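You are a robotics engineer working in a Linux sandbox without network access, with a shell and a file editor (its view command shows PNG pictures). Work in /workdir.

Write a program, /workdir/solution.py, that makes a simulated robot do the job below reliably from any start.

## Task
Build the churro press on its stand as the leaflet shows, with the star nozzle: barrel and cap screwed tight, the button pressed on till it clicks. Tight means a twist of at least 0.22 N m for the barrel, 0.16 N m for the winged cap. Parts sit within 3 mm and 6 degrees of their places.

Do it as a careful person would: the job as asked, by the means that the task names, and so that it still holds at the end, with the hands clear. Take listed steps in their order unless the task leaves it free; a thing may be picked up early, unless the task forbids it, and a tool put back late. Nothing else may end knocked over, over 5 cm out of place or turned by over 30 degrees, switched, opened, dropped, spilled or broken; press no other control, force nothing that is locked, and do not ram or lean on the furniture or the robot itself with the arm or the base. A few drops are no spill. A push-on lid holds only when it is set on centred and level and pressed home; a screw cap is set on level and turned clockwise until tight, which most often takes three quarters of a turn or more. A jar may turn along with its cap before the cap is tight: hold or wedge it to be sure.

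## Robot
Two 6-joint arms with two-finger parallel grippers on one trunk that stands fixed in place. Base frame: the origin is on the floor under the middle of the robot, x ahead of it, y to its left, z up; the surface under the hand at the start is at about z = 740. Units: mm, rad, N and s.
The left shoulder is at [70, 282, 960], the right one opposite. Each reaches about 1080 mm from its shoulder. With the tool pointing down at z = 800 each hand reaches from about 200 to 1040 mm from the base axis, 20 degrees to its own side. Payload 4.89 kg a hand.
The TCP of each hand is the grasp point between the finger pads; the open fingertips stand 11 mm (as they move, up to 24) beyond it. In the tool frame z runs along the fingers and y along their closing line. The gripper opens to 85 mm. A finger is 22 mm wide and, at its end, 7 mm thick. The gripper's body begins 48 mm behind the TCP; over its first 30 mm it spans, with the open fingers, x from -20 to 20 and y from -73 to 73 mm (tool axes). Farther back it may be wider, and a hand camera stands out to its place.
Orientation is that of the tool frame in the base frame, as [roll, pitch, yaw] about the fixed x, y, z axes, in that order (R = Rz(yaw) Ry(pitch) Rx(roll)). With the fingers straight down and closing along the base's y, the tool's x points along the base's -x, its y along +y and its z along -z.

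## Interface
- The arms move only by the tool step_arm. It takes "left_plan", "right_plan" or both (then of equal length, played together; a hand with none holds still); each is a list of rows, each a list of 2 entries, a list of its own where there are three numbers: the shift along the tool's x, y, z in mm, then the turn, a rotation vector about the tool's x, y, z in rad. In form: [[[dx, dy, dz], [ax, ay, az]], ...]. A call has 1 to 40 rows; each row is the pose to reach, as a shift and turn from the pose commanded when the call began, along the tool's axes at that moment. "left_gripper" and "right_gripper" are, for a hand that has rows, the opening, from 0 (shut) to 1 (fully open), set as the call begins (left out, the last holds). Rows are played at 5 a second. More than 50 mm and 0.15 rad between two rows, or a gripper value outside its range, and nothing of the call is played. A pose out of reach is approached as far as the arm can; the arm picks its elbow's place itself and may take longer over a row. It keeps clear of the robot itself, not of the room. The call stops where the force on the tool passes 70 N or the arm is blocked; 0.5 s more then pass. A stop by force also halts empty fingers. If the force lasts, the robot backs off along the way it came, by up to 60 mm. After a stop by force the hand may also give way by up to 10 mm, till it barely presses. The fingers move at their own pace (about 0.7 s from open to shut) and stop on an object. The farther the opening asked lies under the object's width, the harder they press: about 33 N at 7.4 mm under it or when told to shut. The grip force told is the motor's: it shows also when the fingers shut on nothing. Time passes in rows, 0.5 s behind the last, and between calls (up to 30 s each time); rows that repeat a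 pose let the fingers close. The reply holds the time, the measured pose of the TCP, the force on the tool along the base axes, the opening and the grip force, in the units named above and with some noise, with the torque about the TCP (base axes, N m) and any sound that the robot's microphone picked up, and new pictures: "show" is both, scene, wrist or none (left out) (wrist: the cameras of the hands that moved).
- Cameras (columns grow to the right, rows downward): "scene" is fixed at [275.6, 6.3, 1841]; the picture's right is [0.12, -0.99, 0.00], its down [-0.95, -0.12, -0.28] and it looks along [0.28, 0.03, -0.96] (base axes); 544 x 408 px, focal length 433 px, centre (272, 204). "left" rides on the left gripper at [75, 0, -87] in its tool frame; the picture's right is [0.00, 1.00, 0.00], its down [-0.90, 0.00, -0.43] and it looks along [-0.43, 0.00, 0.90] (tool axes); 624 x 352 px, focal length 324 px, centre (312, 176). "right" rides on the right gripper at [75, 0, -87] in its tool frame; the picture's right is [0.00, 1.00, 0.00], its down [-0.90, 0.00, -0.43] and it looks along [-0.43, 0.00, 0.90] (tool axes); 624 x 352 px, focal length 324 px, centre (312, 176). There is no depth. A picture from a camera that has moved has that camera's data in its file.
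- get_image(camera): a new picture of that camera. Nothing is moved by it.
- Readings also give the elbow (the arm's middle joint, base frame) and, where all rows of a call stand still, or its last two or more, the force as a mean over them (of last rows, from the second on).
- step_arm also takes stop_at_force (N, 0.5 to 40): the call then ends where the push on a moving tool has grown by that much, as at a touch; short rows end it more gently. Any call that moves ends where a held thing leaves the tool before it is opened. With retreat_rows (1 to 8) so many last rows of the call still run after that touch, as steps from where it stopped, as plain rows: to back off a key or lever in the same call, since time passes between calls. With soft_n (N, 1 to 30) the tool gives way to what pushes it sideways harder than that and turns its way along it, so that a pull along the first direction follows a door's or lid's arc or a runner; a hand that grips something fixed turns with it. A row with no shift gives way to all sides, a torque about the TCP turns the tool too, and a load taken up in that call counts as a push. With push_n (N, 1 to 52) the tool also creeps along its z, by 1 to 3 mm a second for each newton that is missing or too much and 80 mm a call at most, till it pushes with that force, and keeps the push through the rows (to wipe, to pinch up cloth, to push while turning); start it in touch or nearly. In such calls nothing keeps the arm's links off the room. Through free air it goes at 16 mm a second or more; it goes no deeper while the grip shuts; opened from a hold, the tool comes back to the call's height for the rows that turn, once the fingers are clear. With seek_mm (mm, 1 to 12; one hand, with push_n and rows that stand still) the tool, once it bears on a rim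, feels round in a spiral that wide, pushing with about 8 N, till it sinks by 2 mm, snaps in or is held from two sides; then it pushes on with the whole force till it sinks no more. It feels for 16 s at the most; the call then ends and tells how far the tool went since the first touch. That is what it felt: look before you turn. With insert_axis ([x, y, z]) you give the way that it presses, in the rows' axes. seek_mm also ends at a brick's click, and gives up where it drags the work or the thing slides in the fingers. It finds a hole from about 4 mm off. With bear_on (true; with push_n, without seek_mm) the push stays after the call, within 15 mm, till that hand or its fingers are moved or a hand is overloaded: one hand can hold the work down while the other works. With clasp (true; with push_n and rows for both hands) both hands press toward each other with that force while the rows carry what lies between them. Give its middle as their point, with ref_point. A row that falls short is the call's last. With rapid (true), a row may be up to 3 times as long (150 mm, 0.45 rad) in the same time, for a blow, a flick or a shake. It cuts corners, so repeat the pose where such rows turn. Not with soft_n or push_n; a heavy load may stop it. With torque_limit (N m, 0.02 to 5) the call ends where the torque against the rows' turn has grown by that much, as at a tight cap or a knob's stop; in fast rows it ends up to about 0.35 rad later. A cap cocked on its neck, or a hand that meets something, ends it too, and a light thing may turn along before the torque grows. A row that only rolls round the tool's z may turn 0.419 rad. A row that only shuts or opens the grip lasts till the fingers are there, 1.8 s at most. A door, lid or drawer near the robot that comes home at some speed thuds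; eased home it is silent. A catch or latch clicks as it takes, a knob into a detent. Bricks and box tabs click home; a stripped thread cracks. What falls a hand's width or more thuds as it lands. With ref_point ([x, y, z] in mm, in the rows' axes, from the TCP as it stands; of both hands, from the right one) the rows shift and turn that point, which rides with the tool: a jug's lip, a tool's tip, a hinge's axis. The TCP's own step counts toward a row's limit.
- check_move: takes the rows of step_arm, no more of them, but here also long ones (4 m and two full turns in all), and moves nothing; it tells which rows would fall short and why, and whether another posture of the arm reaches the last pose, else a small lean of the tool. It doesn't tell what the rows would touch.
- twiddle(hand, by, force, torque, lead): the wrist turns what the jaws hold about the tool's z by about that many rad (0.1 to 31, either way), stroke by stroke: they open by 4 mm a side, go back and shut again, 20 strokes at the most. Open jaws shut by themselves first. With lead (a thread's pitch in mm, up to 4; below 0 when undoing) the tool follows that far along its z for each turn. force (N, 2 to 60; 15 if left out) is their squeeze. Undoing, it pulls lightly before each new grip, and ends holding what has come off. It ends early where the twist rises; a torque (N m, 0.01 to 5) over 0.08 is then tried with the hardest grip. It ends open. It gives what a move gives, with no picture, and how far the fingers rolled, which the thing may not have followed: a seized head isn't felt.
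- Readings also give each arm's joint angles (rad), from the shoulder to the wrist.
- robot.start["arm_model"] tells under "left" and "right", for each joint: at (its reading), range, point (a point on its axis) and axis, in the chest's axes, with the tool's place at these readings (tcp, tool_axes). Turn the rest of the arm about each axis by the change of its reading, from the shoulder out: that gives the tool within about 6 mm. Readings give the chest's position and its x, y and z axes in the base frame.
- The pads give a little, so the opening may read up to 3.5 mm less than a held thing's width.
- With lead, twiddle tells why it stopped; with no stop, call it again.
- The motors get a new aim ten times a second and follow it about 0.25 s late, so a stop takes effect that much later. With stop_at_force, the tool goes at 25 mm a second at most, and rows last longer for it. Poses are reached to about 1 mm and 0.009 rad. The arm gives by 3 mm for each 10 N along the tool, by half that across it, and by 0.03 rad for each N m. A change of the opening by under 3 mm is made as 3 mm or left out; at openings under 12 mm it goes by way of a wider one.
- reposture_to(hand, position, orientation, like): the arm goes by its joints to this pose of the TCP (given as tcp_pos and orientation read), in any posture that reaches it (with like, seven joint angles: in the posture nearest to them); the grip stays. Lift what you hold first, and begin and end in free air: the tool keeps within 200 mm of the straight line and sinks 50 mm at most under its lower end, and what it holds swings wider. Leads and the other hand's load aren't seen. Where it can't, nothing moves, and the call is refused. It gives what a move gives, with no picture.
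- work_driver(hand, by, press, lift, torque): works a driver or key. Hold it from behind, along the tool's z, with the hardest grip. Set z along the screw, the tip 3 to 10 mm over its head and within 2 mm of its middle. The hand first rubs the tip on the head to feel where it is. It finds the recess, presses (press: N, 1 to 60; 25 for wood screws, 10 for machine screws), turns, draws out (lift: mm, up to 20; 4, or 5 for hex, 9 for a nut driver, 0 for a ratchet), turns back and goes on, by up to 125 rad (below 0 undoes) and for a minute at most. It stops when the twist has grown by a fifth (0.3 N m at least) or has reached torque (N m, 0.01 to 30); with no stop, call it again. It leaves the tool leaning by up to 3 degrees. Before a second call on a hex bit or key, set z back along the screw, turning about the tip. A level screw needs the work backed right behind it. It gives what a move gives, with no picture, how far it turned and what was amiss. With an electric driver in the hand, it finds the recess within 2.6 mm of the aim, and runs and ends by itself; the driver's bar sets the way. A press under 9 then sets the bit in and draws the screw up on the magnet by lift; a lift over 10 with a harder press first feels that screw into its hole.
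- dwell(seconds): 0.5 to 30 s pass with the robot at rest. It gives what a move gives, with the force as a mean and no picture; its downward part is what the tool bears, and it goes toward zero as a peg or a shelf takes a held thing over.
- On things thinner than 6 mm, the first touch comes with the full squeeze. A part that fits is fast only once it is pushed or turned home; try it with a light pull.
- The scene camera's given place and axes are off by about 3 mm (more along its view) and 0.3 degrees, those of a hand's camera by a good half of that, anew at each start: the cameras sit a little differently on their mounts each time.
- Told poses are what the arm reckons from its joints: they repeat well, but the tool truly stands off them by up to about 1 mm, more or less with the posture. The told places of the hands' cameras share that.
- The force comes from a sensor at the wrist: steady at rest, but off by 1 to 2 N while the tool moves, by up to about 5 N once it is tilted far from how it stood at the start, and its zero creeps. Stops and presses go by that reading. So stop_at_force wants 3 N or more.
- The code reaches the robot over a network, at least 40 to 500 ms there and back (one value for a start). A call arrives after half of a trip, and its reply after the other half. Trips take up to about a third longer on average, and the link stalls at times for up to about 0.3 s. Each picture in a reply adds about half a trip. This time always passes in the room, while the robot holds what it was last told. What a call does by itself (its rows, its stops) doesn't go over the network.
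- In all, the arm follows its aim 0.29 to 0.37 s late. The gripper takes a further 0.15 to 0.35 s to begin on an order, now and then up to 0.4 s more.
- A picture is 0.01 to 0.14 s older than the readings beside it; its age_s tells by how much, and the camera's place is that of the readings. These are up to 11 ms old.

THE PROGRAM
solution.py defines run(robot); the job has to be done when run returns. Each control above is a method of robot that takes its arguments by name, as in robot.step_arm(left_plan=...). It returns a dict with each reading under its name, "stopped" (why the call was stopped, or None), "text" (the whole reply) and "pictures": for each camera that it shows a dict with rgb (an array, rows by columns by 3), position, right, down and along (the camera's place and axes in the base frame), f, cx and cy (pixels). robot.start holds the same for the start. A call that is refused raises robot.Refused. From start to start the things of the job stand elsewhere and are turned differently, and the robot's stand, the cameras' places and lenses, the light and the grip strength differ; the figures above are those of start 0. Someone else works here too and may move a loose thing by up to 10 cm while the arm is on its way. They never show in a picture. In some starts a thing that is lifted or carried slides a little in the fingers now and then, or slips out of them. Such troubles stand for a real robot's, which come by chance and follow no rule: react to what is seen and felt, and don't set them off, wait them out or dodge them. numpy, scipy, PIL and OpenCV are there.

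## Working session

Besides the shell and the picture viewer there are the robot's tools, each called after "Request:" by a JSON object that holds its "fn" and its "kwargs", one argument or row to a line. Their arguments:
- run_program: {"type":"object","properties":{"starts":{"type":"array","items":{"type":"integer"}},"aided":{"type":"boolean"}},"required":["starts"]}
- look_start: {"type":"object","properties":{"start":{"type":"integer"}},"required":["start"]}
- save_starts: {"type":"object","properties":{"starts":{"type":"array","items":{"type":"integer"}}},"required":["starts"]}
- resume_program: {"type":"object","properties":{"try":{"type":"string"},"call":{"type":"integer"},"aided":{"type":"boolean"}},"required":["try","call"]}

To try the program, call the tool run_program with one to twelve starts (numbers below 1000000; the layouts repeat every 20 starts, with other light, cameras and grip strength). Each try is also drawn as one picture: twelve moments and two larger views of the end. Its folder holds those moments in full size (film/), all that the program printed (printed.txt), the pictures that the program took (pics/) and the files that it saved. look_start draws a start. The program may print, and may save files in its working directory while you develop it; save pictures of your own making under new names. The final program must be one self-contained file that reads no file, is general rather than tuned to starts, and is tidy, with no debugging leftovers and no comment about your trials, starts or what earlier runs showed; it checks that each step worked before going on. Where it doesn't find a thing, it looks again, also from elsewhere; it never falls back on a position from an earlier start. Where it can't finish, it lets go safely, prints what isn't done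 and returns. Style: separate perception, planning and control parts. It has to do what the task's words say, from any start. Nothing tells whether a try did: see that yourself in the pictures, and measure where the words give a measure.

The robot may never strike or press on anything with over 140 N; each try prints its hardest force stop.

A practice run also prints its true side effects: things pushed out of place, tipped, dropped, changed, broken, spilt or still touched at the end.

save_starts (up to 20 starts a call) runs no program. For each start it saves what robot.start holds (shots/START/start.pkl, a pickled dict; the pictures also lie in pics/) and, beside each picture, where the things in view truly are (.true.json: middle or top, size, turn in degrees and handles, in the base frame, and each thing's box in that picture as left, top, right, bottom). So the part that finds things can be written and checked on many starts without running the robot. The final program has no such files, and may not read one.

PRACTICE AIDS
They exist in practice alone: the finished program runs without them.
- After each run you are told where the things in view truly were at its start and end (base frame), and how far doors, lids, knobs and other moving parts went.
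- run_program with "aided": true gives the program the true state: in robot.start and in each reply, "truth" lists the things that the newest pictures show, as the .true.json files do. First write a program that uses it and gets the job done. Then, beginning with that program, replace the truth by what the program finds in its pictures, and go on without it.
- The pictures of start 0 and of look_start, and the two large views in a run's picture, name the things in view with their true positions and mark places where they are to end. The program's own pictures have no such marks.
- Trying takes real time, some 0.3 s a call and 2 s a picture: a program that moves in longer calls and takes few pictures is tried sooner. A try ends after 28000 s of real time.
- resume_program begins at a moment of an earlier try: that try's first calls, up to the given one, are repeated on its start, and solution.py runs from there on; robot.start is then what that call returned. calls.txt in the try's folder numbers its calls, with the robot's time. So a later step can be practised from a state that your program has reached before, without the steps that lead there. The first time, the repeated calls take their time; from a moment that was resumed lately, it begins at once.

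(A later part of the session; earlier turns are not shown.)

Request:
{"fn": "run_program", "kwargs": {
  "starts": [144,145,146,147,148,149,150,151,152,153,154,155],
  "aided": true
}}

```text
start 144: the program ran to its end; ended at 2222 s after 983 calls; force stops 0; side effects: none; picture: runs/058_start144/film.png
truly, at the start (base frame, mm): churro press stand middle [834.0, 42.0, 753.0], turned -22.0 degrees; nozzle ring middle [543.0, 258.0, 754.0], turned -80.0 degrees; star nozzle middle [650.0, 232.0, 745.0], turned -80.0 degrees; white seal middle [680.0, 423.0, 754.0], turned -122.0 degrees; plunger middle [648.0, 129.0, 837.0], turned -106.0 degrees; wooden handle middle [726.0, -193.0, 748.0], turned -103.0 degrees; barrel middle [569.0, -195.0, 764.0], turned 105.0 degrees; winged cap middle [547.0, 25.0, 749.0], turned -21.0 degrees; black button middle [490.0, 164.0, 748.0], turned 112.0 degrees; round nozzle middle [670.0, 310.0, 745.0], turned -90.0 degrees; seal rest middle [680.0, 423.0, 746.0], turned -122.0 degrees; square nozzle middle [750.0, 355.0, 745.0], turned -90.0 degrees
truly, at the end (base frame, mm): churro press stand middle [817.0, 53.0, 753.0], turned 89.0 degrees; nozzle ring middle [576.0, -148.0, 754.0], turned 12.0 degrees; plunger middle [648.0, 129.0, 837.0], turned -106.0 degrees; wooden handle middle [726.0, -193.0, 748.0], turned -103.0 degrees; barrel middle [576.0, -148.0, 824.0], turned 166.0 degrees; winged cap middle [547.0, 25.0, 749.0], turned -21.0 degrees; black button middle [490.0, 164.0, 748.0], turned 112.0 degrees
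el: it doesn't lie still
barrel: it doesn't lie still
barrel: it doesn't lie still
barrel: it doesn't lie still
Stopped, because the barrel couldn't be put in place. Not done: barrel, plunger, winged cap, wooden handle, bu
[983 p231 t2222] END built 4 cpu 263

start 145: the program ran to its end; ended at 780 s after 369 calls; force stops 0; side effects: none; picture: runs/058_start145/film.png
truly, at the start (base frame, mm): churro press stand middle [650.0, 19.0, 753.0], turned -89.0 degrees; nozzle ring middle [581.0, 162.0, 754.0], turned 77.0 degrees; star nozzle middle [416.0, 122.0, 745.0], turned 123.0 degrees; white seal middle [617.0, 265.0, 754.0], turned -76.0 degrees; plunger middle [601.0, -144.0, 837.0], turned 142.0 degrees; wooden handle middle [436.0, -187.0, 748.0], turned -7.0 degrees; barrel middle [497.0, -79.0, 764.0], turned 124.0 degrees; winged cap middle [807.0, -73.0, 749.0], turned 47.0 degrees; black button middle [544.0, -250.0, 748.0], turned 47.0 degrees; seal rest middle [617.0, 265.0, 746.0], turned -76.0 degrees; round nozzle middle [720.0, 210.0, 745.0], turned -90.0 degrees; square nozzle middle [800.0, 255.0, 745.0], turned -90.0 degrees
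truly, at the end (base frame, mm): churro press stand middle [650.0, 19.0, 753.0], turned -89.0 degrees; nozzle ring middle [650.0, 19.0, 770.0], turned 89.0 degrees; star nozzle middle [650.0, 19.0, 765.0], turned 119.0 degrees; white seal middle [649.0, 19.0, 772.0], turned -103.0 degrees; plunger middle [650.0, 18.0, 872.0], turned 154.0 degrees; wooden handle middle [649.0, 19.0, 951.0], turned 91.0 degrees; barrel middle [650.0, 19.0, 840.0], turned 61.0 degrees; winged cap middle [650.0, 19.0, 902.0], turned 93.0 degrees; black button middle [650.0, 18.0, 967.0], turned 75.0 degrees
plunger: dev drop
winged cap: dev drop
[369 p68 t780] END built 9 cpu 66

start 146: the program ran to its end; ended at 783 s after 369 calls; force stops 0; side effects: none; picture: runs/058_start146/film.png
truly, at the start (base frame, mm): churro press stand middle [725.0, 102.0, 753.0], turned -99.0 degrees; nozzle ring middle [590.0, 258.0, 754.0], turned -143.0 degrees; star nozzle middle [523.0, 379.0, 745.0], turned -95.0 degrees; white seal middle [627.0, 392.0, 754.0], turned -122.0 degrees; plunger middle [641.0, -25.0, 837.0], turned 132.0 degrees; wooden handle middle [878.0, -70.0, 748.0], turned 2.0 degrees; barrel middle [758.0, -267.0, 764.0], turned -22.0 degrees; winged cap middle [897.0, 48.0, 749.0], turned 9.0 degrees; black button middle [577.0, -6.0, 748.0], turned 115.0 degrees; round nozzle middle [720.0, 310.0, 745.0], turned -90.0 degrees; seal rest middle [627.0, 392.0, 746.0], turned -122.0 degrees; square nozzle middle [800.0, 355.0, 745.0], turned -90.0 degrees
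truly, at the end (base frame, mm): churro press stand middle [725.0, 102.0, 753.0], turned -99.0 degrees; nozzle ring middle [725.0, 102.0, 770.0], turned -161.0 degrees; plunger middle [726.0, 102.0, 872.0], turned 135.0 degrees; wooden handle middle [726.0, 102.0, 951.0], turned 80.0 degrees; barrel middle [725.0, 102.0, 840.0], turned -9.0 degrees; winged cap middle [725.0, 102.0, 902.0], turned 81.0 degrees; black button middle [726.0, 102.0, 967.0], turned 111.0 degrees
seal: it slipped out of the fingers
winged cap: dev drop
winged cap: it doesn't go in
[369 p70 t783] END built 9 cpu 57

start 147: the program ran to its end; ended at 968 s after 403 calls; force stops 0; side effects: none; picture: runs/058_start147/film.png
truly, at the start (base frame, mm): churro press stand middle [698.0, 120.0, 753.0], turned 176.0 degrees; nozzle ring middle [368.0, 263.0, 754.0], turned 96.0 degrees; star nozzle middle [575.0, 238.0, 745.0], turned -73.0 degrees; white seal middle [546.0, 368.0, 754.0], turned -121.0 degrees; plunger middle [567.0, -26.0, 837.0], turned 73.0 degrees; wooden handle middle [516.0, 84.0, 748.0], turned -49.0 degrees; barrel middle [416.0, -242.0, 764.0], turned -153.0 degrees; winged cap middle [736.0, -99.0, 749.0], turned 139.0 degrees; black button middle [484.0, -71.0, 748.0], turned 101.0 degrees; seal rest middle [546.0, 368.0, 746.0], turned -121.0 degrees; round nozzle middle [670.0, 310.0, 745.0], turned -90.0 degrees; square nozzle middle [750.0, 355.0, 745.0], turned -90.0 degrees
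truly, at the end (base frame, mm): churro press stand middle [698.0, 120.0, 753.0], turned 176.0 degrees; nozzle ring middle [698.0, 120.0, 770.0], turned 55.0 degrees; plunger middle [698.0, 121.0, 872.0], turned 92.0 degrees; wooden handle middle [699.0, 121.0, 951.0], turned -4.0 degrees; barrel middle [698.0, 120.0, 840.0], turned 136.0 degrees; winged cap middle [698.0, 120.0, 902.0], turned 177.0 degrees; black button middle [698.0, 121.0, 967.0], turned 111.0 degrees; seal rest middle [547.0, 370.0, 746.0], turned -118.0 degrees
barrel: dev drop
winged cap: dev drop
wooden handle: dev drop
button: dev drop
[403 p76 t968] END built 9 cpu 78

start 148: the program ran to its end; ended at 783 s after 376 calls; force stops 0; side effects: none; picture: runs/058_start148/film.png
truly, at the start (base frame, mm): churro press stand middle [613.0, 5.0, 753.0], turned 149.0 degrees; nozzle ring middle [790.0, 39.0, 754.0], turned 171.0 degrees; star nozzle middle [610.0, 161.0, 745.0], turned -142.0 degrees; white seal middle [697.0, 321.0, 754.0], turned -112.0 degrees; plunger middle [777.0, -346.0, 837.0], turned -132.0 degrees; wooden handle middle [424.0, -90.0, 748.0], turned -43.0 degrees; barrel middle [533.0, -342.0, 764.0], turned 179.0 degrees; winged cap middle [746.0, -230.0, 749.0], turned 65.0 degrees; black button middle [660.0, -361.0, 748.0], turned 179.0 degrees; round nozzle middle [720.0, 160.0, 745.0], turned -90.0 degrees; seal rest middle [697.0, 321.0, 746.0], turned -112.0 degrees; square nozzle middle [800.0, 205.0, 745.0], turned -90.0 degrees
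truly, at the end (base frame, mm): churro press stand middle [613.0, 5.0, 753.0], turned 149.0 degrees; nozzle ring middle [613.0, 5.0, 770.0], turned 148.0 degrees; star nozzle middle [613.0, 5.0, 765.0], turned -155.0 degrees; white seal middle [613.0, 4.0, 772.0], turned -132.0 degrees; wooden handle middle [613.0, 5.0, 951.0], turned -31.0 degrees; barrel middle [613.0, 5.0, 840.0], turned -135.0 degrees; winged cap middle [613.0, 5.0, 902.0], turned -29.0 degrees; black button middle [613.0, 5.0, 967.0], turned -141.0 degrees
seal: dev drop
wooden handle: dev drop
[376 p68 t783] END built 9 cpu 51

start 149: the program ran to its end; ended at 1012 s after 462 calls; force stops 0; side effects: none; picture: runs/058_start149/film.png
truly, at the start (base frame, mm): churro press stand middle [849.0, -36.0, 753.0], turned -106.0 degrees; nozzle ring middle [570.0, 215.0, 754.0], turned -7.0 degrees; star nozzle middle [528.0, 409.0, 745.0], turned 84.0 degrees; white seal middle [625.0, 358.0, 754.0], turned -60.0 degrees; plunger middle [732.0, -251.0, 837.0], turned 50.0 degrees; wooden handle middle [442.0, -70.0, 748.0], turned 38.0 degrees; barrel middle [759.0, 118.0, 764.0], turned -155.0 degrees; winged cap middle [576.0, -380.0, 749.0], turned 71.0 degrees; black button middle [690.0, -53.0, 748.0], turned 99.0 degrees; seal rest middle [625.0, 358.0, 746.0], turned -60.0 degrees; round nozzle middle [720.0, 210.0, 745.0], turned -90.0 degrees; square nozzle middle [800.0, 255.0, 745.0], turned -90.0 degrees
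truly, at the end (base frame, mm): churro press stand middle [811.0, -55.0, 753.0], turned -106.0 degrees; nozzle ring middle [811.0, -55.0, 770.0], turned -48.0 degrees; wooden handle middle [811.0, -54.0, 951.0], turned 74.0 degrees; barrel middle [811.0, -55.0, 840.0], turned -167.0 degrees; winged cap middle [811.0, -55.0, 902.0], turned 73.0 degrees; black button middle [811.0, -55.0, 967.0], turned 90.0 degrees
plunger: dev drop
wooden handle: dev drop
wooden handle: it slipped out of the fingers
wooden handle: it slipped out of the fingers
[462 p90 t1012] END built 9 cpu 99

start 150: the program ran to its end; ended at 703 s after 262 calls; force stops 0; side effects: none; picture: runs/058_start150/film.png
truly, at the start (base frame, mm): churro press stand middle [563.0, 26.0, 753.0], turned -19.0 degrees; nozzle ring middle [709.0, 118.0, 754.0], turned 28.0 degrees; star nozzle middle [762.0, -18.0, 745.0], turned 140.0 degrees; white seal middle [542.0, 189.0, 754.0], turned -58.0 degrees; plunger middle [843.0, -201.0, 837.0], turned -28.0 degrees; wooden handle middle [468.0, -125.0, 748.0], turned -31.0 degrees; barrel middle [671.0, -333.0, 764.0], turned -126.0 degrees; winged cap middle [673.0, -143.0, 749.0], turned 100.0 degrees; black button middle [504.0, -292.0, 748.0], turned -57.0 degrees; seal rest middle [542.0, 189.0, 746.0], turned -58.0 degrees; round nozzle middle [670.0, 210.0, 745.0], turned -90.0 degrees; square nozzle middle [750.0, 255.0, 745.0], turned -90.0 degrees
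truly, at the end (base frame, mm): churro press stand middle [563.0, 26.0, 753.0], turned -19.0 degrees; nozzle ring middle [563.0, 26.0, 770.0], turned 41.0 degrees; star nozzle middle [563.0, 26.0, 765.0], turned 146.0 degrees; white seal middle [595.0, 36.0, 776.0], turned -76.0 degrees; plunger middle [843.0, -201.0, 837.0], turned -28.0 degrees; wooden handle middle [468.0, -125.0, 748.0], turned -31.0 degrees; barrel middle [671.0, -333.0, 764.0], turned -126.0 degrees; winged cap middle [673.0, -143.0, 749.0], turned 100.0 degrees; black button middle [504.0, -292.0, 748.0], turned -57.0 degrees
 to take it
seal: no way was found to take it
seal: no way was found to take it
seal: no way was found to take it
Stopped, because the seal couldn't be put in place. Not done: seal, barrel, plunger, winged cap, wooden handle
[262 p98 t703] END built 3 cpu 128

start 151: the program ran to its end; ended at 960 s after 425 calls; force stops 1, the hardest at 70 N; side effects: none; picture: runs/058_start151/film.png
truly, at the start (base frame, mm): churro press stand middle [897.0, 11.0, 753.0], turned 4.0 degrees; nozzle ring middle [776.0, 462.0, 754.0], turned -134.0 degrees; star nozzle middle [664.0, 126.0, 745.0], turned -119.0 degrees; white seal middle [600.0, 300.0, 754.0], turned -116.0 degrees; plunger middle [756.0, 110.0, 837.0], turned -101.0 degrees; wooden handle middle [569.0, -283.0, 748.0], turned -90.0 degrees; barrel middle [561.0, 58.0, 764.0], turned 98.0 degrees; winged cap middle [696.0, -115.0, 749.0], turned 19.0 degrees; black button middle [835.0, -166.0, 748.0], turned 7.0 degrees; round nozzle middle [720.0, 260.0, 745.0], turned -90.0 degrees; seal rest middle [600.0, 300.0, 746.0], turned -116.0 degrees; square nozzle middle [800.0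, 305.0, 745.0], turned -90.0 degrees; leaflet middle [955.0, 365.0, 873.0], turned -95.0 degrees
truly, at the end (base frame, mm): churro press stand middle [776.0, -11.0, 753.0], turned 4.0 degrees; nozzle ring middle [776.0, -11.0, 770.0], turned -118.0 degrees; plunger middle [776.0, -11.0, 872.0], turned -106.0 degrees; wooden handle middle [777.0, -12.0, 951.0], turned 4.0 degrees; barrel middle [776.0, -11.0, 840.0], turned 36.0 degrees; winged cap middle [776.0, -11.0, 902.0], turned 6.0 degrees; black button middle [776.0, -11.0, 967.0], turned 25.0 degrees
seal: dev drop
seal: it slipped out of the fingers
seal: the arm didn't get where it was sent: stopped in row 2 (right hand): the force on the tool passed its li
barrel: dev drop
[425 p78 t960] END built 9 cpu 77

start 152: the program ran to its end; ended at 886 s after 431 calls; force stops 0; side effects: none; picture: runs/058_start152/film.png
truly, at the start (base frame, mm): churro press stand middle [691.0, 10.0, 753.0], turned -90.0 degrees; nozzle ring middle [540.0, 173.0, 754.0], turned -83.0 degrees; star nozzle middle [463.0, 258.0, 745.0], turned 58.0 degrees; white seal middle [629.0, 316.0, 754.0], turned -62.0 degrees; plunger middle [704.0, -167.0, 837.0], turned 171.0 degrees; wooden handle middle [571.0, -114.0, 748.0], turned -73.0 degrees; barrel middle [895.0, 4.0, 764.0], turned -89.0 degrees; winged cap middle [926.0, -167.0, 749.0], turned -82.0 degrees; black button middle [534.0, -226.0, 748.0], turned -85.0 degrees; seal rest middle [629.0, 316.0, 746.0], turned -62.0 degrees; round nozzle middle [670.0, 210.0, 745.0], turned -90.0 degrees; square nozzle middle [750.0, 255.0, 745.0], turned -90.0 degrees; leaflet middle [913.0, 350.0, 873.0], turned -84.0 degrees
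truly, at the end (base frame, mm): churro press stand middle [691.0, 10.0, 753.0], turned -90.0 degrees; nozzle ring middle [691.0, 10.0, 770.0], turned -91.0 degrees; plunger middle [691.0, 10.0, 872.0], turned -176.0 degrees; wooden handle middle [691.0, 9.0, 951.0], turned -90.0 degrees; barrel middle [691.0, 10.0, 840.0], turned -59.0 degrees; winged cap middle [691.0, 10.0, 902.0], turned -83.0 degrees; black button middle [691.0, 10.0, 967.0], turned -86.0 degrees
seal: dev drop
wooden handle: dev drop
wooden handle: it doesn't go in
button: dev drop
[431 p79 t886] END built 9 cpu 69

start 153: the program ran to its end; ended at 1118 s after 496 calls; force stops 0; side effects: none; picture: runs/058_start153/film.png
truly, at the start (base frame, mm): churro press stand middle [789.0, 124.0, 753.0], turned 7.0 degrees; nozzle ring middle [778.0, 420.0, 754.0], turned -147.0 degrees; star nozzle middle [513.0, 193.0, 745.0], turned 130.0 degrees; white seal middle [574.0, 294.0, 754.0], turned -75.0 degrees; plunger middle [583.0, -73.0, 837.0], turned 143.0 degrees; wooden handle middle [814.0, -315.0, 748.0], turned 142.0 degrees; barrel middle [956.0, 28.0, 764.0], turned 178.0 degrees; winged cap middle [773.0, -57.0, 749.0], turned 159.0 degrees; black button middle [909.0, -150.0, 748.0], turned -94.0 degrees; seal rest middle [574.0, 294.0, 746.0], turned -75.0 degrees; round nozzle middle [770.0, 260.0, 745.0], turned -90.0 degrees; square nozzle middle [850.0, 305.0, 745.0], turned -90.0 degrees
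truly, at the end (base frame, mm): churro press stand middle [789.0, 124.0, 753.0], turned 7.0 degrees; nozzle ring middle [789.0, 124.0, 770.0], turned -175.0 degrees; wooden handle middle [790.0, 123.0, 951.0], turned -172.0 degrees; barrel middle [789.0, 124.0, 840.0], turned -159.0 degrees; winged cap middle [789.0, 124.0, 902.0], turned -171.0 degrees; black button middle [790.0, 123.0, 967.0], turned -79.0 degrees; seal rest middle [574.0, 294.0, 746.0], turned -75.0 degrees
seal: dev drop
plunger: dev drop
wooden handle: dev drop
button: dev drop
[496 p88 t1118] END built 9 cpu 92

start 154: the program ran to its end; ended at 320 s after 140 calls; force stops 0; side effects: none; picture: runs/058_start154/film.png
truly, at the start (base frame, mm): churro press stand middle [841.0, 41.0, 753.0], turned -99.0 degrees; nozzle ring middle [638.0, -86.0, 754.0], turned -104.0 degrees; star nozzle middle [500.0, 143.0, 745.0], turned -14.0 degrees; white seal middle [633.0, 220.0, 754.0], turned -59.0 degrees; plunger middle [943.0, -92.0, 837.0], turned -80.0 degrees; wooden handle middle [613.0, 122.0, 748.0], turned -59.0 degrees; barrel middle [673.0, -367.0, 764.0], turned -116.0 degrees; winged cap middle [806.0, -170.0, 749.0], turned -22.0 degrees; black button middle [620.0, -221.0, 748.0], turned 133.0 degrees; seal rest middle [633.0, 220.0, 746.0], turned -59.0 degrees; round nozzle middle [770.0, 160.0, 745.0], turned -90.0 degrees; square nozzle middle [850.0, 205.0, 745.0], turned -90.0 degrees
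truly, at the end (base frame, mm): churro press stand middle [803.0, 41.0, 753.0], turned -99.0 degrees; nozzle ring middle [803.0, 40.0, 770.0], turned -99.0 degrees; star nozzle middle [804.0, 40.0, 765.0], turned -10.0 degrees; white seal middle [837.0, 56.0, 776.0], turned -67.0 degrees; plunger middle [943.0, -92.0, 837.0], turned -80.0 degrees; wooden handle middle [613.0, 122.0, 748.0], turned -59.0 degrees; barrel middle [673.0, -367.0, 764.0], turned -116.0 degrees; winged cap middle [806.0, -170.0, 749.0], turned -22.0 degrees; black button middle [620.0, -221.0, 748.0], turned 133.0 degrees
seal: dev drop
Stopped, because the seal is nowhere to be seen. Not done: seal, barrel, plunger, winged cap, wooden handle, b
[140 p44 t320] END built 3 cpu 25

start 155: the program ran to its end; ended at 1030 s after 431 calls; force stops 0; side effects: none; picture: runs/058_start155/film.png
truly, at the start (base frame, mm): churro press stand middle [555.0, 68.0, 753.0], turned 17.0 degrees; nozzle ring middle [475.0, 233.0, 754.0], turned 94.0 degrees; star nozzle middle [794.0, 158.0, 745.0], turned -24.0 degrees; white seal middle [535.0, 317.0, 754.0], turned -125.0 degrees; plunger middle [802.0, -122.0, 837.0], turned 108.0 degrees; wooden handle middle [780.0, -269.0, 748.0], turned -66.0 degrees; barrel middle [458.0, -170.0, 764.0], turned 88.0 degrees; winged cap middle [691.0, 96.0, 749.0], turned 93.0 degrees; black button middle [377.0, -196.0, 748.0], turned 67.0 degrees; round nozzle middle [670.0, 210.0, 745.0], turned -90.0 degrees; seal rest middle [535.0, 317.0, 746.0], turned -125.0 degrees; square nozzle middle [750.0, 255.0, 745.0], turned -90.0 degrees; leaflet middle [966.0, 364.0, 873.0], turned -82.0 degrees
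truly, at the end (base frame, mm): churro press stand middle [555.0, 68.0, 753.0], turned 17.0 degrees; nozzle ring middle [555.0, 68.0, 770.0], turned 135.0 degrees; plunger middle [555.0, 68.0, 872.0], turned 125.0 degrees; wooden handle middle [555.0, 68.0, 951.0], turned 17.0 degrees; barrel middle [555.0, 68.0, 840.0], turned 78.0 degrees; winged cap middle [555.0, 68.0, 902.0], turned -162.0 degrees; black button middle [555.0, 68.0, 967.0], turned 89.0 degrees; seal rest middle [534.0, 316.0, 746.0], turned -127.0 degrees
nozzle ring: dev drop
nozzle ring: the arm didn't get where it was sent: it fell short
nozzle ring: the arm didn't get where it was sent: it fell short
button: dev drop
[431 p82 t1030] END built 9 cpu 79
```

```bash
cd /workdir; python3 dev/st.py 058_start144 | cut -c1-1200; grep -v "^\[.*plan" runs/058_start144/log.txt | cut -c1-150 | sed -n 1,75p
```

```text
058_start144 ring@p13:OTHER MOVED stand [814.0, 62.0, 768.0] [815.0, 62.0, 753.0] | nozzle@p21:! DEV DROP 18 23 at [30.6 34.7 66.4] | "star nozzle: dev drop" | "barrel: the fingers closed to 0 mm instead of 47" | barrel@p51:OTHER MOVED stand [815.0, 62.0, 753.0] [817.0, 53.0, 753.0] | barrel@p61:notfound | barrel@p61:review STRAYED ['stand'] 1.6s | barrel@p62:review STRAYED ['stand'] 0.1s | barrel@p64:notfound | "barrel: it doesn't lie still" | barrel@p71:notfound | "barrel: it doesn't lie still" | barrel@p80:notfound | ... | "Stopped, because the barrel couldn't be put in place. Not done: barrel, plunger," | t2222 END built 4 cpu 263 
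[19 p8 t45] stock missing [] rest 8.5s [] standyaw -22 -22.0
[19 p8 t45] == stand
[24 p9 t68]  find stand True 0.45 err[ 1.  -0.3 -0.4] tilt0/0 0.3s
[26 p10 t74]  find stand True 0.47 err[ 0.4 -0.3  0.3] tilt0/0 0.4s
[30 p10 t83]  shut 70.0 41.4
[32 p11 t85]  hand 0.43 d [ 0.1 -0.  -0. ] [-0. -0.  0.] err[ 0.4 -0.8  0.4] tilt0/0
[34 p12 t89]  hand 0.45 d [ 0. -0. -0.] [-0.  -0.   0.1] err[ 0.9 -0.9  0.6] tilt0/0
[36 p12 t92]  touch False z740.3 [-1.4  1.3 -4.7]
[38 p12 t97] == nozzle ring
[41 p13 t105]   OTHER MOVED stand [814.0, 62.0, 768.0] [815.0, 62.0, 753.0]
[41 p13 t105]  find nozzle ring True 0.51 err[ 0.7 -0.1 -0. ] tilt0/0 0.2s
[43 p14 t111]  find nozzle ring True 0.58 err[ 0.  -0.   0.2] tilt0/0 0.2s
[47 p14 t121]  shut 56.0 40.2
[49 p15 t123]  hand 0.60 d [ 0.1  0.1 -0. ] [ 0. -0.  0.] err[0.2 0.  0.6] tilt0/0
[51 p16 t130]  hand 0.51 d [ 0. -0. -0.] [ 0.  -0.  -0.1] err[ 0.4 -0.2  0.5] tilt0/0
[51 p16 t130]  base True 0.53 err[ 0.5 -0.9  0.3] tilt0/0
[53 p17 t133]  hand 0.51 d [ 0.  0. -0.] [ 0.  0. -0.] err[-0.  -0.3  0.1] tilt0/0
[55 p17 t137]  touch True h0.3 [ 0.8 -1.   1.6]
[60 p18 t145]  seated nozzle ring True 0.49 [-0.3 -0.2  1. ] err[ 0.2 -0.1  1.3] tilt0/0
[60 p18 t145] == star nozzle
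[63 p19 t153]  find star nozzle True 0.51 err[ 1.6 -0.9  0. ] tilt0/0 0.1s
[65 p20 t159]  find star nozzle True 0.56 err[ 1.  -0.5  0.2] tilt0/0 0.1s
[69 p20 t169]  shut 46.4 40.3
[71 p21 t172]  hand 0.57 d [0.2 0.  0. ] [0.  0.  0.1] err[ 1.  -0.8  0.3] tilt0/0
[72 p21 t177]   ! DEV DROP 18 23 at [30.6 34.7 66.4]
star nozzle: dev drop
[78 p22 t189]  find star nozzle True 0.63 err[ 0.4 -1.2  1.3] tilt46/45 1.6s
[80 p23 t198]  find star nozzle True 0.63 err[ 0.6 -1.   1.3] tilt46/45 2.0s
[82 p24 t208]  find star nozzle True 0.56 err[ 0.5 -0.8  1.3] tilt46/45 1.8s
[86 p24 t220]  shut 45.6 40.5
[88 p25 t223]  hand SLID 0.58 d [-1.7  0.   2.5] [-0.2 -1.1  0. ] err[ 1.1 -0.2 -1.8] tilt45/45
[90 p26 t228]  hand 0.44 d [-0.2 -0.1  0. ] [-0.1 -0.  -0.9] err[ 2.1 -1.4 -0. ] tilt0/1
[92 p26 t232]  touch True z741.6 [0.9 0.3 0.6]
[97 p27 t243]  find star nozzle True 0.52 err[ 1.3 -0.2  0. ] tilt0/0 0.1s
[99 p28 t249]  find star nozzle True 0.57 err[0.8 0.2 0.1] tilt0/0 0.1s
[103 p28 t258]  shut 46.4 40.5
[105 p29 t261]  hand 0.47 d [0.1 0.  0. ] [-0.  0. -0.] err[ 0.7 -0.9  0.1] tilt0/0
[107 p30 t266]  hand 0.49 d [0.1 0.  0. ] [-0.   0.  -0.3] err[ 0.2 -0.1  0.5] tilt0/0
[107 p30 t266]  base True 0.40 err[ 0.5 -0.8  0.3] tilt0/0 | e ring 0.52 [-0.2 -0.5]
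[109 p31 t269]  hand 0.51 d [-0. -0. -0.] [0.  0.  0.2] err[-0.1 -0.6  0.6] tilt0/0
[111 p31 t273]  touch True h22.8 [ 1.1 -1.3  1.2]
[116 p32 t281]  seated star nozzle True 0.57 [-0.1 -0.7  0.3] err[ 0.2 -1.1  0.6] tilt0/0
[116 p32 t281] == seal
[119 p33 t289]  find seal True 0.61 err[ 1.5 -0.7  0.6] tilt0/0 0.4s
[121 p34 t296]  find seal True 0.55 err[ 0.8 -0.1  0.4] tilt0/0 0.3s
[125 p34 t306]  shut 8.8 41.0
[127 p35 t308]  hand 0.30 d [-0.3 -0.4 -0. ] [ 0. -0.  0.] err[ 1.2  0.1 -0.3] tilt0/0
[129 p36 t314]  hand 0.43 d [ 0.1 -0.1 -0. ] [ 0. -0. -0.] err[ 0.5 -0.5 -0.5] tilt0/0
[129 p36 t314]  base True 0.45 err[ 0.  -0.9  0.3] tilt0/0 | e ring 0.53 [-0.2 -0.5]
[131 p37 t318]  hand 0.46 d [-0.  0. -0.] [ 0. -0. -0.] err[ 0.2 -0.5  0.1] tilt0/0
[133 p37 t321]  touch True h13.3 [ 1.4 -0.8  0.7]
[138 p38 t329]  seated seal True 0.47 [ 0.4  1.3 -1.5] err[ 1.3 -0.1 -1.7] tilt0/0
[138 p38 t329] == barrel
[142 p39 t346]  find barrel True 0.47 err[-0.8 -0.8 -0.5] tilt90/90 0.4s
[144 p40 t354]  find barrel True 0.57 err[-0.1 -0.7 -0.3] tilt90/90 0.2s
[148 p40 t365]  shut 46.8 40.3
[150 p41 t367]  hand 0.36 d [-0.3 -0.   0.1] [-0.  -0.1 -0.1] err[-0.2 -0.9  0.2] tilt90/90
[152 p42 t373]  hand 0.54 d [-0.1  0.1  0.1] [ 0.1 -0.1  0.3] err[-0.3 -0.5  0.5] tilt0/0
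[154 p42 t377]  touch True z740.4 [ 0.3  0.4 -3.2]
[161 p43 t396]  find barrel True 0.42 err[ 0.5 -0.9 -0.6] tilt0/0 0.3s
[163 p44 t401]  find barrel True 0.35 err[ 0.1 -0.4 -0.7] tilt0/0 0.2s
[167 p44 t411]  shut 46.8 40.3
[169 p45 t414]  hand SLID 0.45 d [ 0.1 -0.3 -0. ] [ 0.1  0.2 -0. ] err[ 0.8 -0.8 -0.8] tilt0/0
[171 p46 t420]  hand 0.45 d [-0.1 -0.1 -0. ] [ 0.1 -0.  -0. ] err[ 0.3 -0.4 -0.8] tilt0/0
[171 p46 t420]  base True 0.40 err[ 0.8 -0.8  0. ] tilt0/0 | e ring 0.62 [-0.5  0. ]
[173 p47 t424]  hand SLID 0.50 d [-0.   0.1  0. ] [-0.  -0.3 -0. ] err[ 0.4 -0.6  0.4] tilt0/0
[175 p47 t427]  touch True h7.9 [ 0.4 -1.3  1.1]
[181 p47 t439]  screw 3.06/3.05 M 0.05 h6.8 [ 1.3 -0.2  1.3] 
[188 p47 t457]  shut 46.0 40.4
[191 p47 t468]  screw 5.77/5.76 M 0.03 h3.8 [ 1.6 -1.8  1.6] 
[198 p47 t486]  shut 46.8 40.5
[201 p47 t497]  screw 5.76/5.76 M 0.02 h0.9 [ 1.9 -1.4  0.6] 
[208 p47 t515]  shut 46.8 40.6
[209 p47 t518]  screw 0.86/0.86 M 0.05 h0.4 [ 1.5 -0.7  4.5] 
[211 p47 t526]  screw 0.37/0.60 M 0.02 h0.3 [ 1.5 -1.3  1.4] STOP
```

View /workdir/runs/058_start144/film.png

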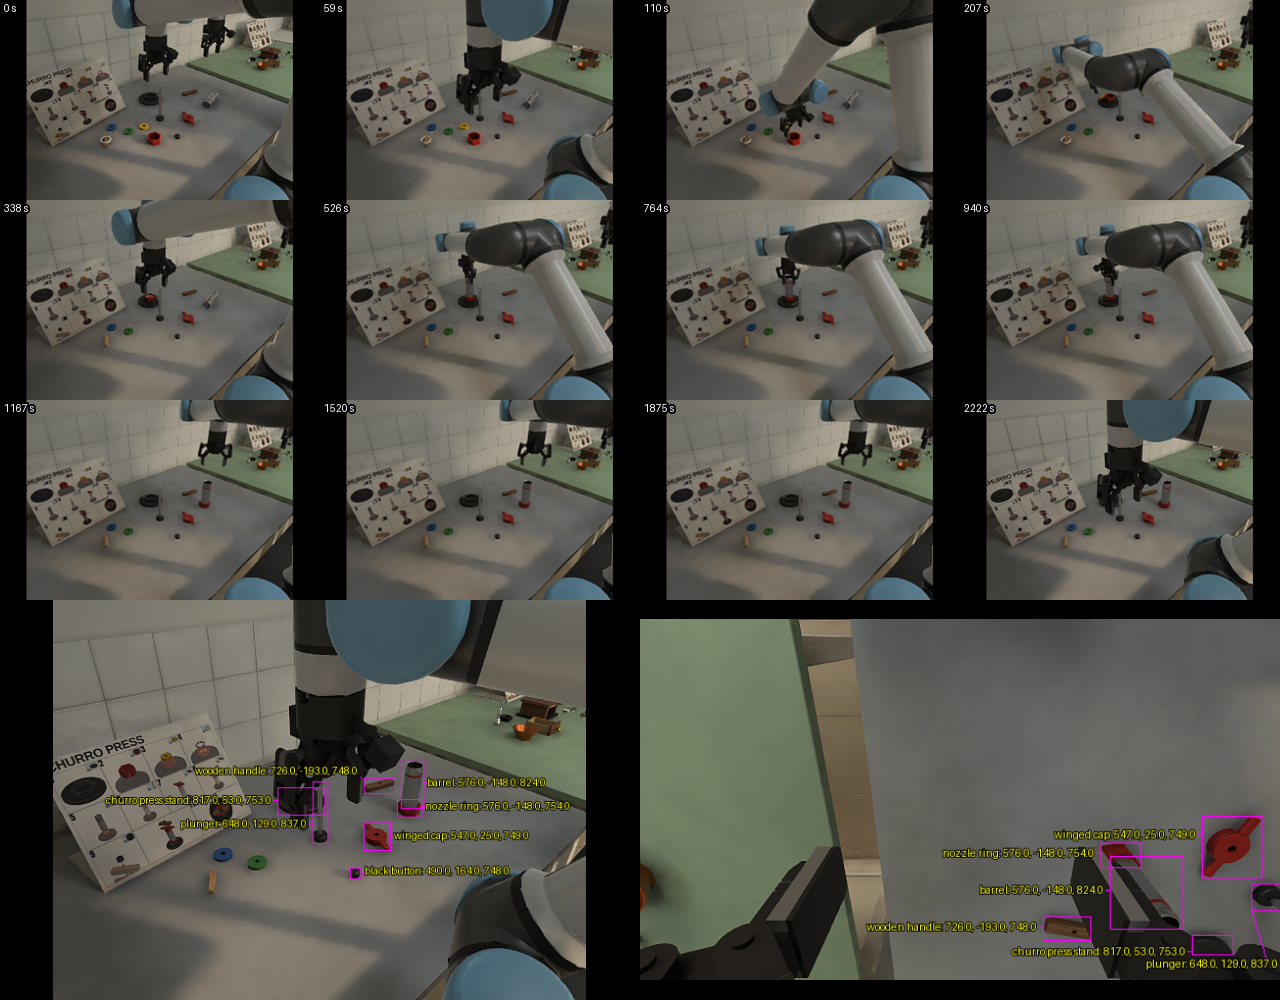

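```bash
cd /workdir; grep -v "^\[.*plan" runs/058_start144/log.txt | cut -c1-130 | sed -n '74,130p'; echo ...; grep -n -B6 -A40 "closed to 0" runs/058_start144/log.txt | cut -c1-140; grep -c screw runs/058_start144/log.txt
```

```text
[209 p47 t518]  screw 0.86/0.86 M 0.05 h0.4 [ 1.5 -0.7  4.5] 
[211 p47 t526]  screw 0.37/0.60 M 0.02 h0.3 [ 1.5 -1.3  1.4] STOP
[212 p47 t527]  screw 0.00/0.01 M 0.2 h0.3 [ 1.2 -1.4  0.8] 
[213 p47 t528]  screw 0.01/0.01 M 0.27 h0.3 [ 1.  -1.2  0.6] 
[214 p47 t529]  screw 0.02/0.01 M 0.32 h0.3 [ 1.3 -1.1  0.6] 
[215 p47 t530]  screw 0.01/0.01 M 0.4 h0.2 [ 1.3 -1.2  0.8] 
[216 p47 t531]  screw 0.01/0.01 M 0.39 h0.2 [ 1.4 -1.5  0.6] 
[217 p47 t532]  screw 0.02/0.01 M 0.35 h0.2 [ 1.3 -1.1  0.4] 
[218 p47 t534]  screw 0.01/0.01 M 0.33 h0.2 [ 1.5 -1.1  0.4] 
[219 p47 t535]  screw 0.02/0.01 M 0.32 h0.2 [ 1.  -1.1  0.1] 
[220 p47 t536]  screw 0.01/0.01 M 0.28 h0.2 [ 1.2 -1.2  0.1] 
[221 p47 t537]  screw 0.02/0.01 M 0.22 h0.2 [ 0.9 -1.4  0.4] 
[222 p47 t538]  screw 0.01/0.01 M 0.22 h0.2 [ 0.7 -1.5  0.7] 
[223 p47 t539]  screw 0.02/0.01 M 0.18 h0.2 [ 1.3 -0.8  0. ] 
[224 p47 t540]  screw 0.01/0.01 M 0.18 h0.3 [ 1.2 -1.4  0.2] 
[225 p47 t542]  screw 0.01/0.01 M 0.31 h0.3 [ 1.2 -1.   0.2] 
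[226 p47 t543]  screw 0.02/0.01 M 0.38 h0.3 [ 1.6 -1.4  0.7] 
[227 p47 t544]  screw 0.01/0.01 M 0.46 h0.3 [ 1.8 -1.1  0.8] 
[228 p47 t545]  screw 0.02/0.01 M 0.5 h0.2 [ 1.2 -0.6  0.9] 
[233 p48 t553]  seated barrel True 0.44 [0.3 0.4 4.1] err[-0.  -1.3  3.6] tilt1/0
[235 p49 t559]  find barrel True 0.36 err[-0.9 -0.   3.6] tilt1/0 0.9s
[237 p50 t564]  find barrel True 0.40 err[-0.2 -0.8  3.6] tilt1/0 0.2s
[241 p50 t574]  shut 46.4 39.9
[246 p50 t580]  screw 0.01/3.49 M 0.0 h4.1 [0.8 0.  1. ] STOP
[247 p50 t581]  screw 0.01/0.01 M 0.03 h4.1 [1.2 0.1 0.4] 
[248 p50 t583]  screw 0.09/3.40 M -0.37 h3.6 [ 1.4 -1.   0.6] STOP
[249 p50 t584]  screw -0.00/0.01 M -0.03 h3.6 [ 1.1 -1.1  0.7] 
[250 p50 t585]  screw 0.10/3.32 M -0.43 h3.1 [ 0.5 -0.5  0. ] STOP
[251 p50 t586]  screw 0.00/0.01 M 0.03 h3.1 [ 0.5 -1.2  0.3] 
[252 p50 t588]  screw 0.11/3.23 M -0.45 h2.9 [ 1.3 -0.1  1. ] STOP
[253 p50 t589]  screw -0.00/0.01 M -0.03 h2.9 [ 0.8 -0.1  0.9] 
[254 p50 t590]  screw 0.09/3.14 M -0.16 h2.6 [ 1.5 -1.1  0.4] STOP
[255 p50 t591]  screw 0.01/0.01 M 0.04 h2.6 [ 1.8 -1.2  0.3] 
[256 p50 t592]  screw 0.09/3.05 M -0.32 h2.2 [ 1.5 -0.7  0.6] STOP
[257 p50 t594]  screw -0.00/0.01 M -0.01 h2.3 [ 1.5 -0.9  0.7] 
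[258 p50 t595]  screw 0.10/2.97 M -0.51 h1.8 [ 1.6 -0.4  0.2] STOP
[259 p50 t596]  screw -0.00/0.01 M -0.03 h1.9 [ 1.6 -0.8  0.3] 
[260 p50 t597]  screw 0.11/2.88 M -0.51 h1.2 [ 1.5 -0.8  0.6] STOP
[261 p50 t598]  screw -0.00/0.01 M -0.03 h1.2 [ 1.3 -1.   0.6] 
[262 p50 t600]  screw 0.14/2.79 M -0.17 h0.9 [ 1.3 -1.3  0.6] STOP
[263 p50 t601]  screw 0.01/0.01 M 0.02 h0.9 [ 1.4 -1.3  0.6] 
[264 p50 t602]  screw 0.08/2.62 M -0.22 h0.5 [ 2.3 -1.2  0. ] STOP
[265 p50 t603]  screw 0.01/0.01 M 0.04 h0.5 [ 1.6 -1.3  0.3] 
[266 p50 t604]  screw 0.08/2.53 M -0.33 h0.3 [ 1.4 -1.3  0.6] STOP
[267 p50 t606]  screw 0.01/0.01 M 0.04 h0.3 [ 0.9 -1.4 -0.1] 
[268 p50 t607]  screw 0.09/2.44 M -0.43 h-0.1 [ 1.3 -1.9  0.5] STOP
[269 p50 t608]  screw -0.00/0.01 M -0.01 h-0.1 [ 1.  -2.1  0.3] 
[270 p50 t609]  screw 0.13/2.36 M -0.37 h-0.3 [ 1.3 -0.8  1.1] STOP
[271 p50 t610]  screw -0.00/0.01 M -0.02 h-0.3 [ 0.9 -0.4  0.4] 
[272 p50 t612]  screw 0.08/2.18 M -0.18 h-0.6 [ 2.4 -0.7 -0.1] STOP
[273 p50 t613]  screw 0.01/0.01 M 0.03 h-0.6 [ 1.6 -0.7 -0.2] 
[274 p50 t614]  screw 0.08/2.09 M -0.36 h-1.2 [ 1.6 -0.8  0.1] STOP
[275 p50 t615]  screw -0.00/0.01 M -0.02 h-1.1 [ 1.6 -1.3  0.3] 
[276 p50 t617]  screw 0.10/2.01 M -0.59 h-1.6 [ 1.  -0.8  0.2] STOP
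[277 p50 t618]  screw -0.00/0.01 M -0.05 h-1.6 [ 1.5 -1.  -0.2] 
[278 p50 t619]  screw 0.11/1.92 M -0.5 h-1.8 [1.2 0.  0.3] STOP
[279 p50 t620]  screw -0.00/0.01 M -0.03 h-1.8 [ 0.9 -0.4  0.4] 
...
412-[555 p50 t973]  screw 0.01/0.01 M 0.03 h-17.9 [ 1.5 -0.8 -0.4] 
413-[556 p50 t974]  screw 0.08/0.35 M -0.23 h-17.8 [ 1.1 -1.3  1. ] STOP
414-[557 p50 t975]  screw 0.01/0.01 M 0.02 h-17.8 [ 0.9 -1.3 -0.2] 
415-[558 p50 t976]  screw 0.08/0.26 M -0.34 h-17.7 [ 1.4 -1.4  1.6] STOP
416-[559 p50 t978]  screw 0.01/0.01 M 0.03 h-17.7 [ 1.2 -1.5  0.1] 
417-[560 p50 t979]  screw 0.07/0.17 M -0.19 h-17.9 [ 2.6 -1.6  0.1] STOP
418:barrel: the fingers closed to 0 mm instead of 47
419-[571 p51 t1010]   OTHER MOVED stand [815.0, 62.0, 753.0] [817.0, 53.0, 753.0]
420-[571 p51 t1010]  find barrel True 0.31 err[ 3.1 -0.5 -1.9] tilt103/103 3.5s
421-[571 p51 t1010]  plan ('left', False, 'lean4/15', 'tilt103>90', array([ 521.8, -154.1,  767.4])) 1.5s
422-[573 p52 t1018]  find barrel True 0.31 err[ 0.8 -1.  -0.3] tilt103/103 4.9s
423-[573 p52 t1018]  plan ('left', False, 'lean4/15', 'tilt103>90', array([ 519.5, -154.7,  767.4])) 1.6s
424-[575 p53 t1032]  find barrel True 0.39 err[ 0.7 -0.6  0.1] tilt103/103 4.2s
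425-[579 p53 t1048]  shut 46.0 40.3
426-[581 p54 t1050]  hand 0.32 d [0.2 0.5 0. ] [-0.1 -0.   0.3] err[ 0.1 -0.1  0.5] tilt103/103
427-[583 p55 t1057]  hand 0.34 d [ 0.1 -0.   0.1] [-0.  -0.1 -0. ] err[-0.2 -0.3  0.7] tilt90/90
428-[585 p55 t1060]  touch True z772.1 [ 0.9 -1.1 -2.1]
429-[587 p55 t1063]  plan ('right', False, 'lean45/45', 'tilt90>0', array([ 582.2, -138.7,  744. ])) 0.8s
430-[592 p56 t1080]  find barrel True 0.29 err[ 0.8  0.8 -2.3] tilt90/92 0.2s
431-[592 p56 t1080]  plan ('right', False, 'lean45/45', 'tilt90>0', array([ 584.8, -145.2,  744. ])) 0.6s
432-[594 p57 t1086]  find barrel True 0.37 err[ 0.4 -0.2 -2.2] tilt90/92 0.2s
433-[598 p57 t1097]  shut 46.4 40.5
434-[600 p58 t1100]  hand SLID 0.42 d [-4.5  0.7  2.6] [-0.1  5.3  1. ] err[  1.6   0.8 -12.8] tilt95/92
435-[602 p59 t1106]  hand SLID 0.42 d [ 2.6  0.5 -6.8] [-0.   4.4  0.4] err[8.6 2.4 4.4] tilt4/0
436-[604 p59 t1108]  touch True z752.8 [ 2.6  0.  -4.3]
437-[606 p59 t1113]  plan ('left', True, 'lean1/0', 'tilt1>0', array([815.2,  61.2, 788.5])) 0.1s
438-[611 p60 t1127]  find barrel True 0.27 err[ 10.1 -10.  -19.5] tilt0/0 0.3s
439-[611 p60 t1127]  plan ('left', True, 'lean0/0', 'tilt0>0', array([815.2,  61.2, 788.5])) 0.1s
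440-[613 p61 t1132]  find barrel False 0.06  0.3s
441-[613 p61 t1132]  find stand True 0.48 err[0.5 0.4 0.3] tilt0/0 0.3s
442-[613 p61 t1132]  review STRAYED ['stand'] 1.6s
443-[615 p62 t1139]  find barrel True 0.31 err[  7.3 -11.3 -19.4] tilt0/0 0.3s
444-[615 p62 t1139]  review STRAYED ['stand'] 0.1s
445-[617 p63 t1144]  find stand True 0.47 err[ 1.  -0.8 -0.2] tilt0/0 0.4s
446-[617 p63 t1144]  plan ('left', True, 'lean0/0', 'tilt0>0', array([817.5,  52.3, 788.3])) 0.1s
447-[619 p64 t1151]  find barrel False 0.05  0.3s
448-[621 p65 t1156]  find barrel True 0.27 err[  7.6 -10.3 -19.4] tilt0/0 0.2s
449-[621 p65 t1156]  plan ('left', True, 'lean0/0', 'tilt0>0', array([817.5,  52.3, 788.3])) 0.1s
450-[623 p66 t1162]  find barrel False 0.01  0.3s
451-[625 p67 t1168]  find barrel True 0.33 err[  7.4 -10.6 -19.4] tilt0/0 0.3s
452-[625 p67 t1168]  plan ('left', True, 'lean0/0', 'tilt0>0', array([817.5,  52.3, 788.3])) 0.1s
453-[627 p68 t1173]  find barrel False 0.02  0.3s
454-[629 p69 t1179]  find barrel True 0.29 err[  7.8 -10.9 -19.4] tilt0/0 0.2s
455-barrel: it doesn't lie still
456-[629 p69 t1179]  plan ('left', True, 'lean0/0', 'tilt0>0', array([817.5,  52.3, 788.3])) 0.1s
457-[631 p70 t1182]  find barrel True 0.29 err[  7.8 -11.  -19.4] tilt0/0 0.2s
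458-[631 p70 t1182]  plan ('left', True, 'lean0/0', 'tilt0>0', array([817.5,  52.3, 788.3])) 0.1s
325
```

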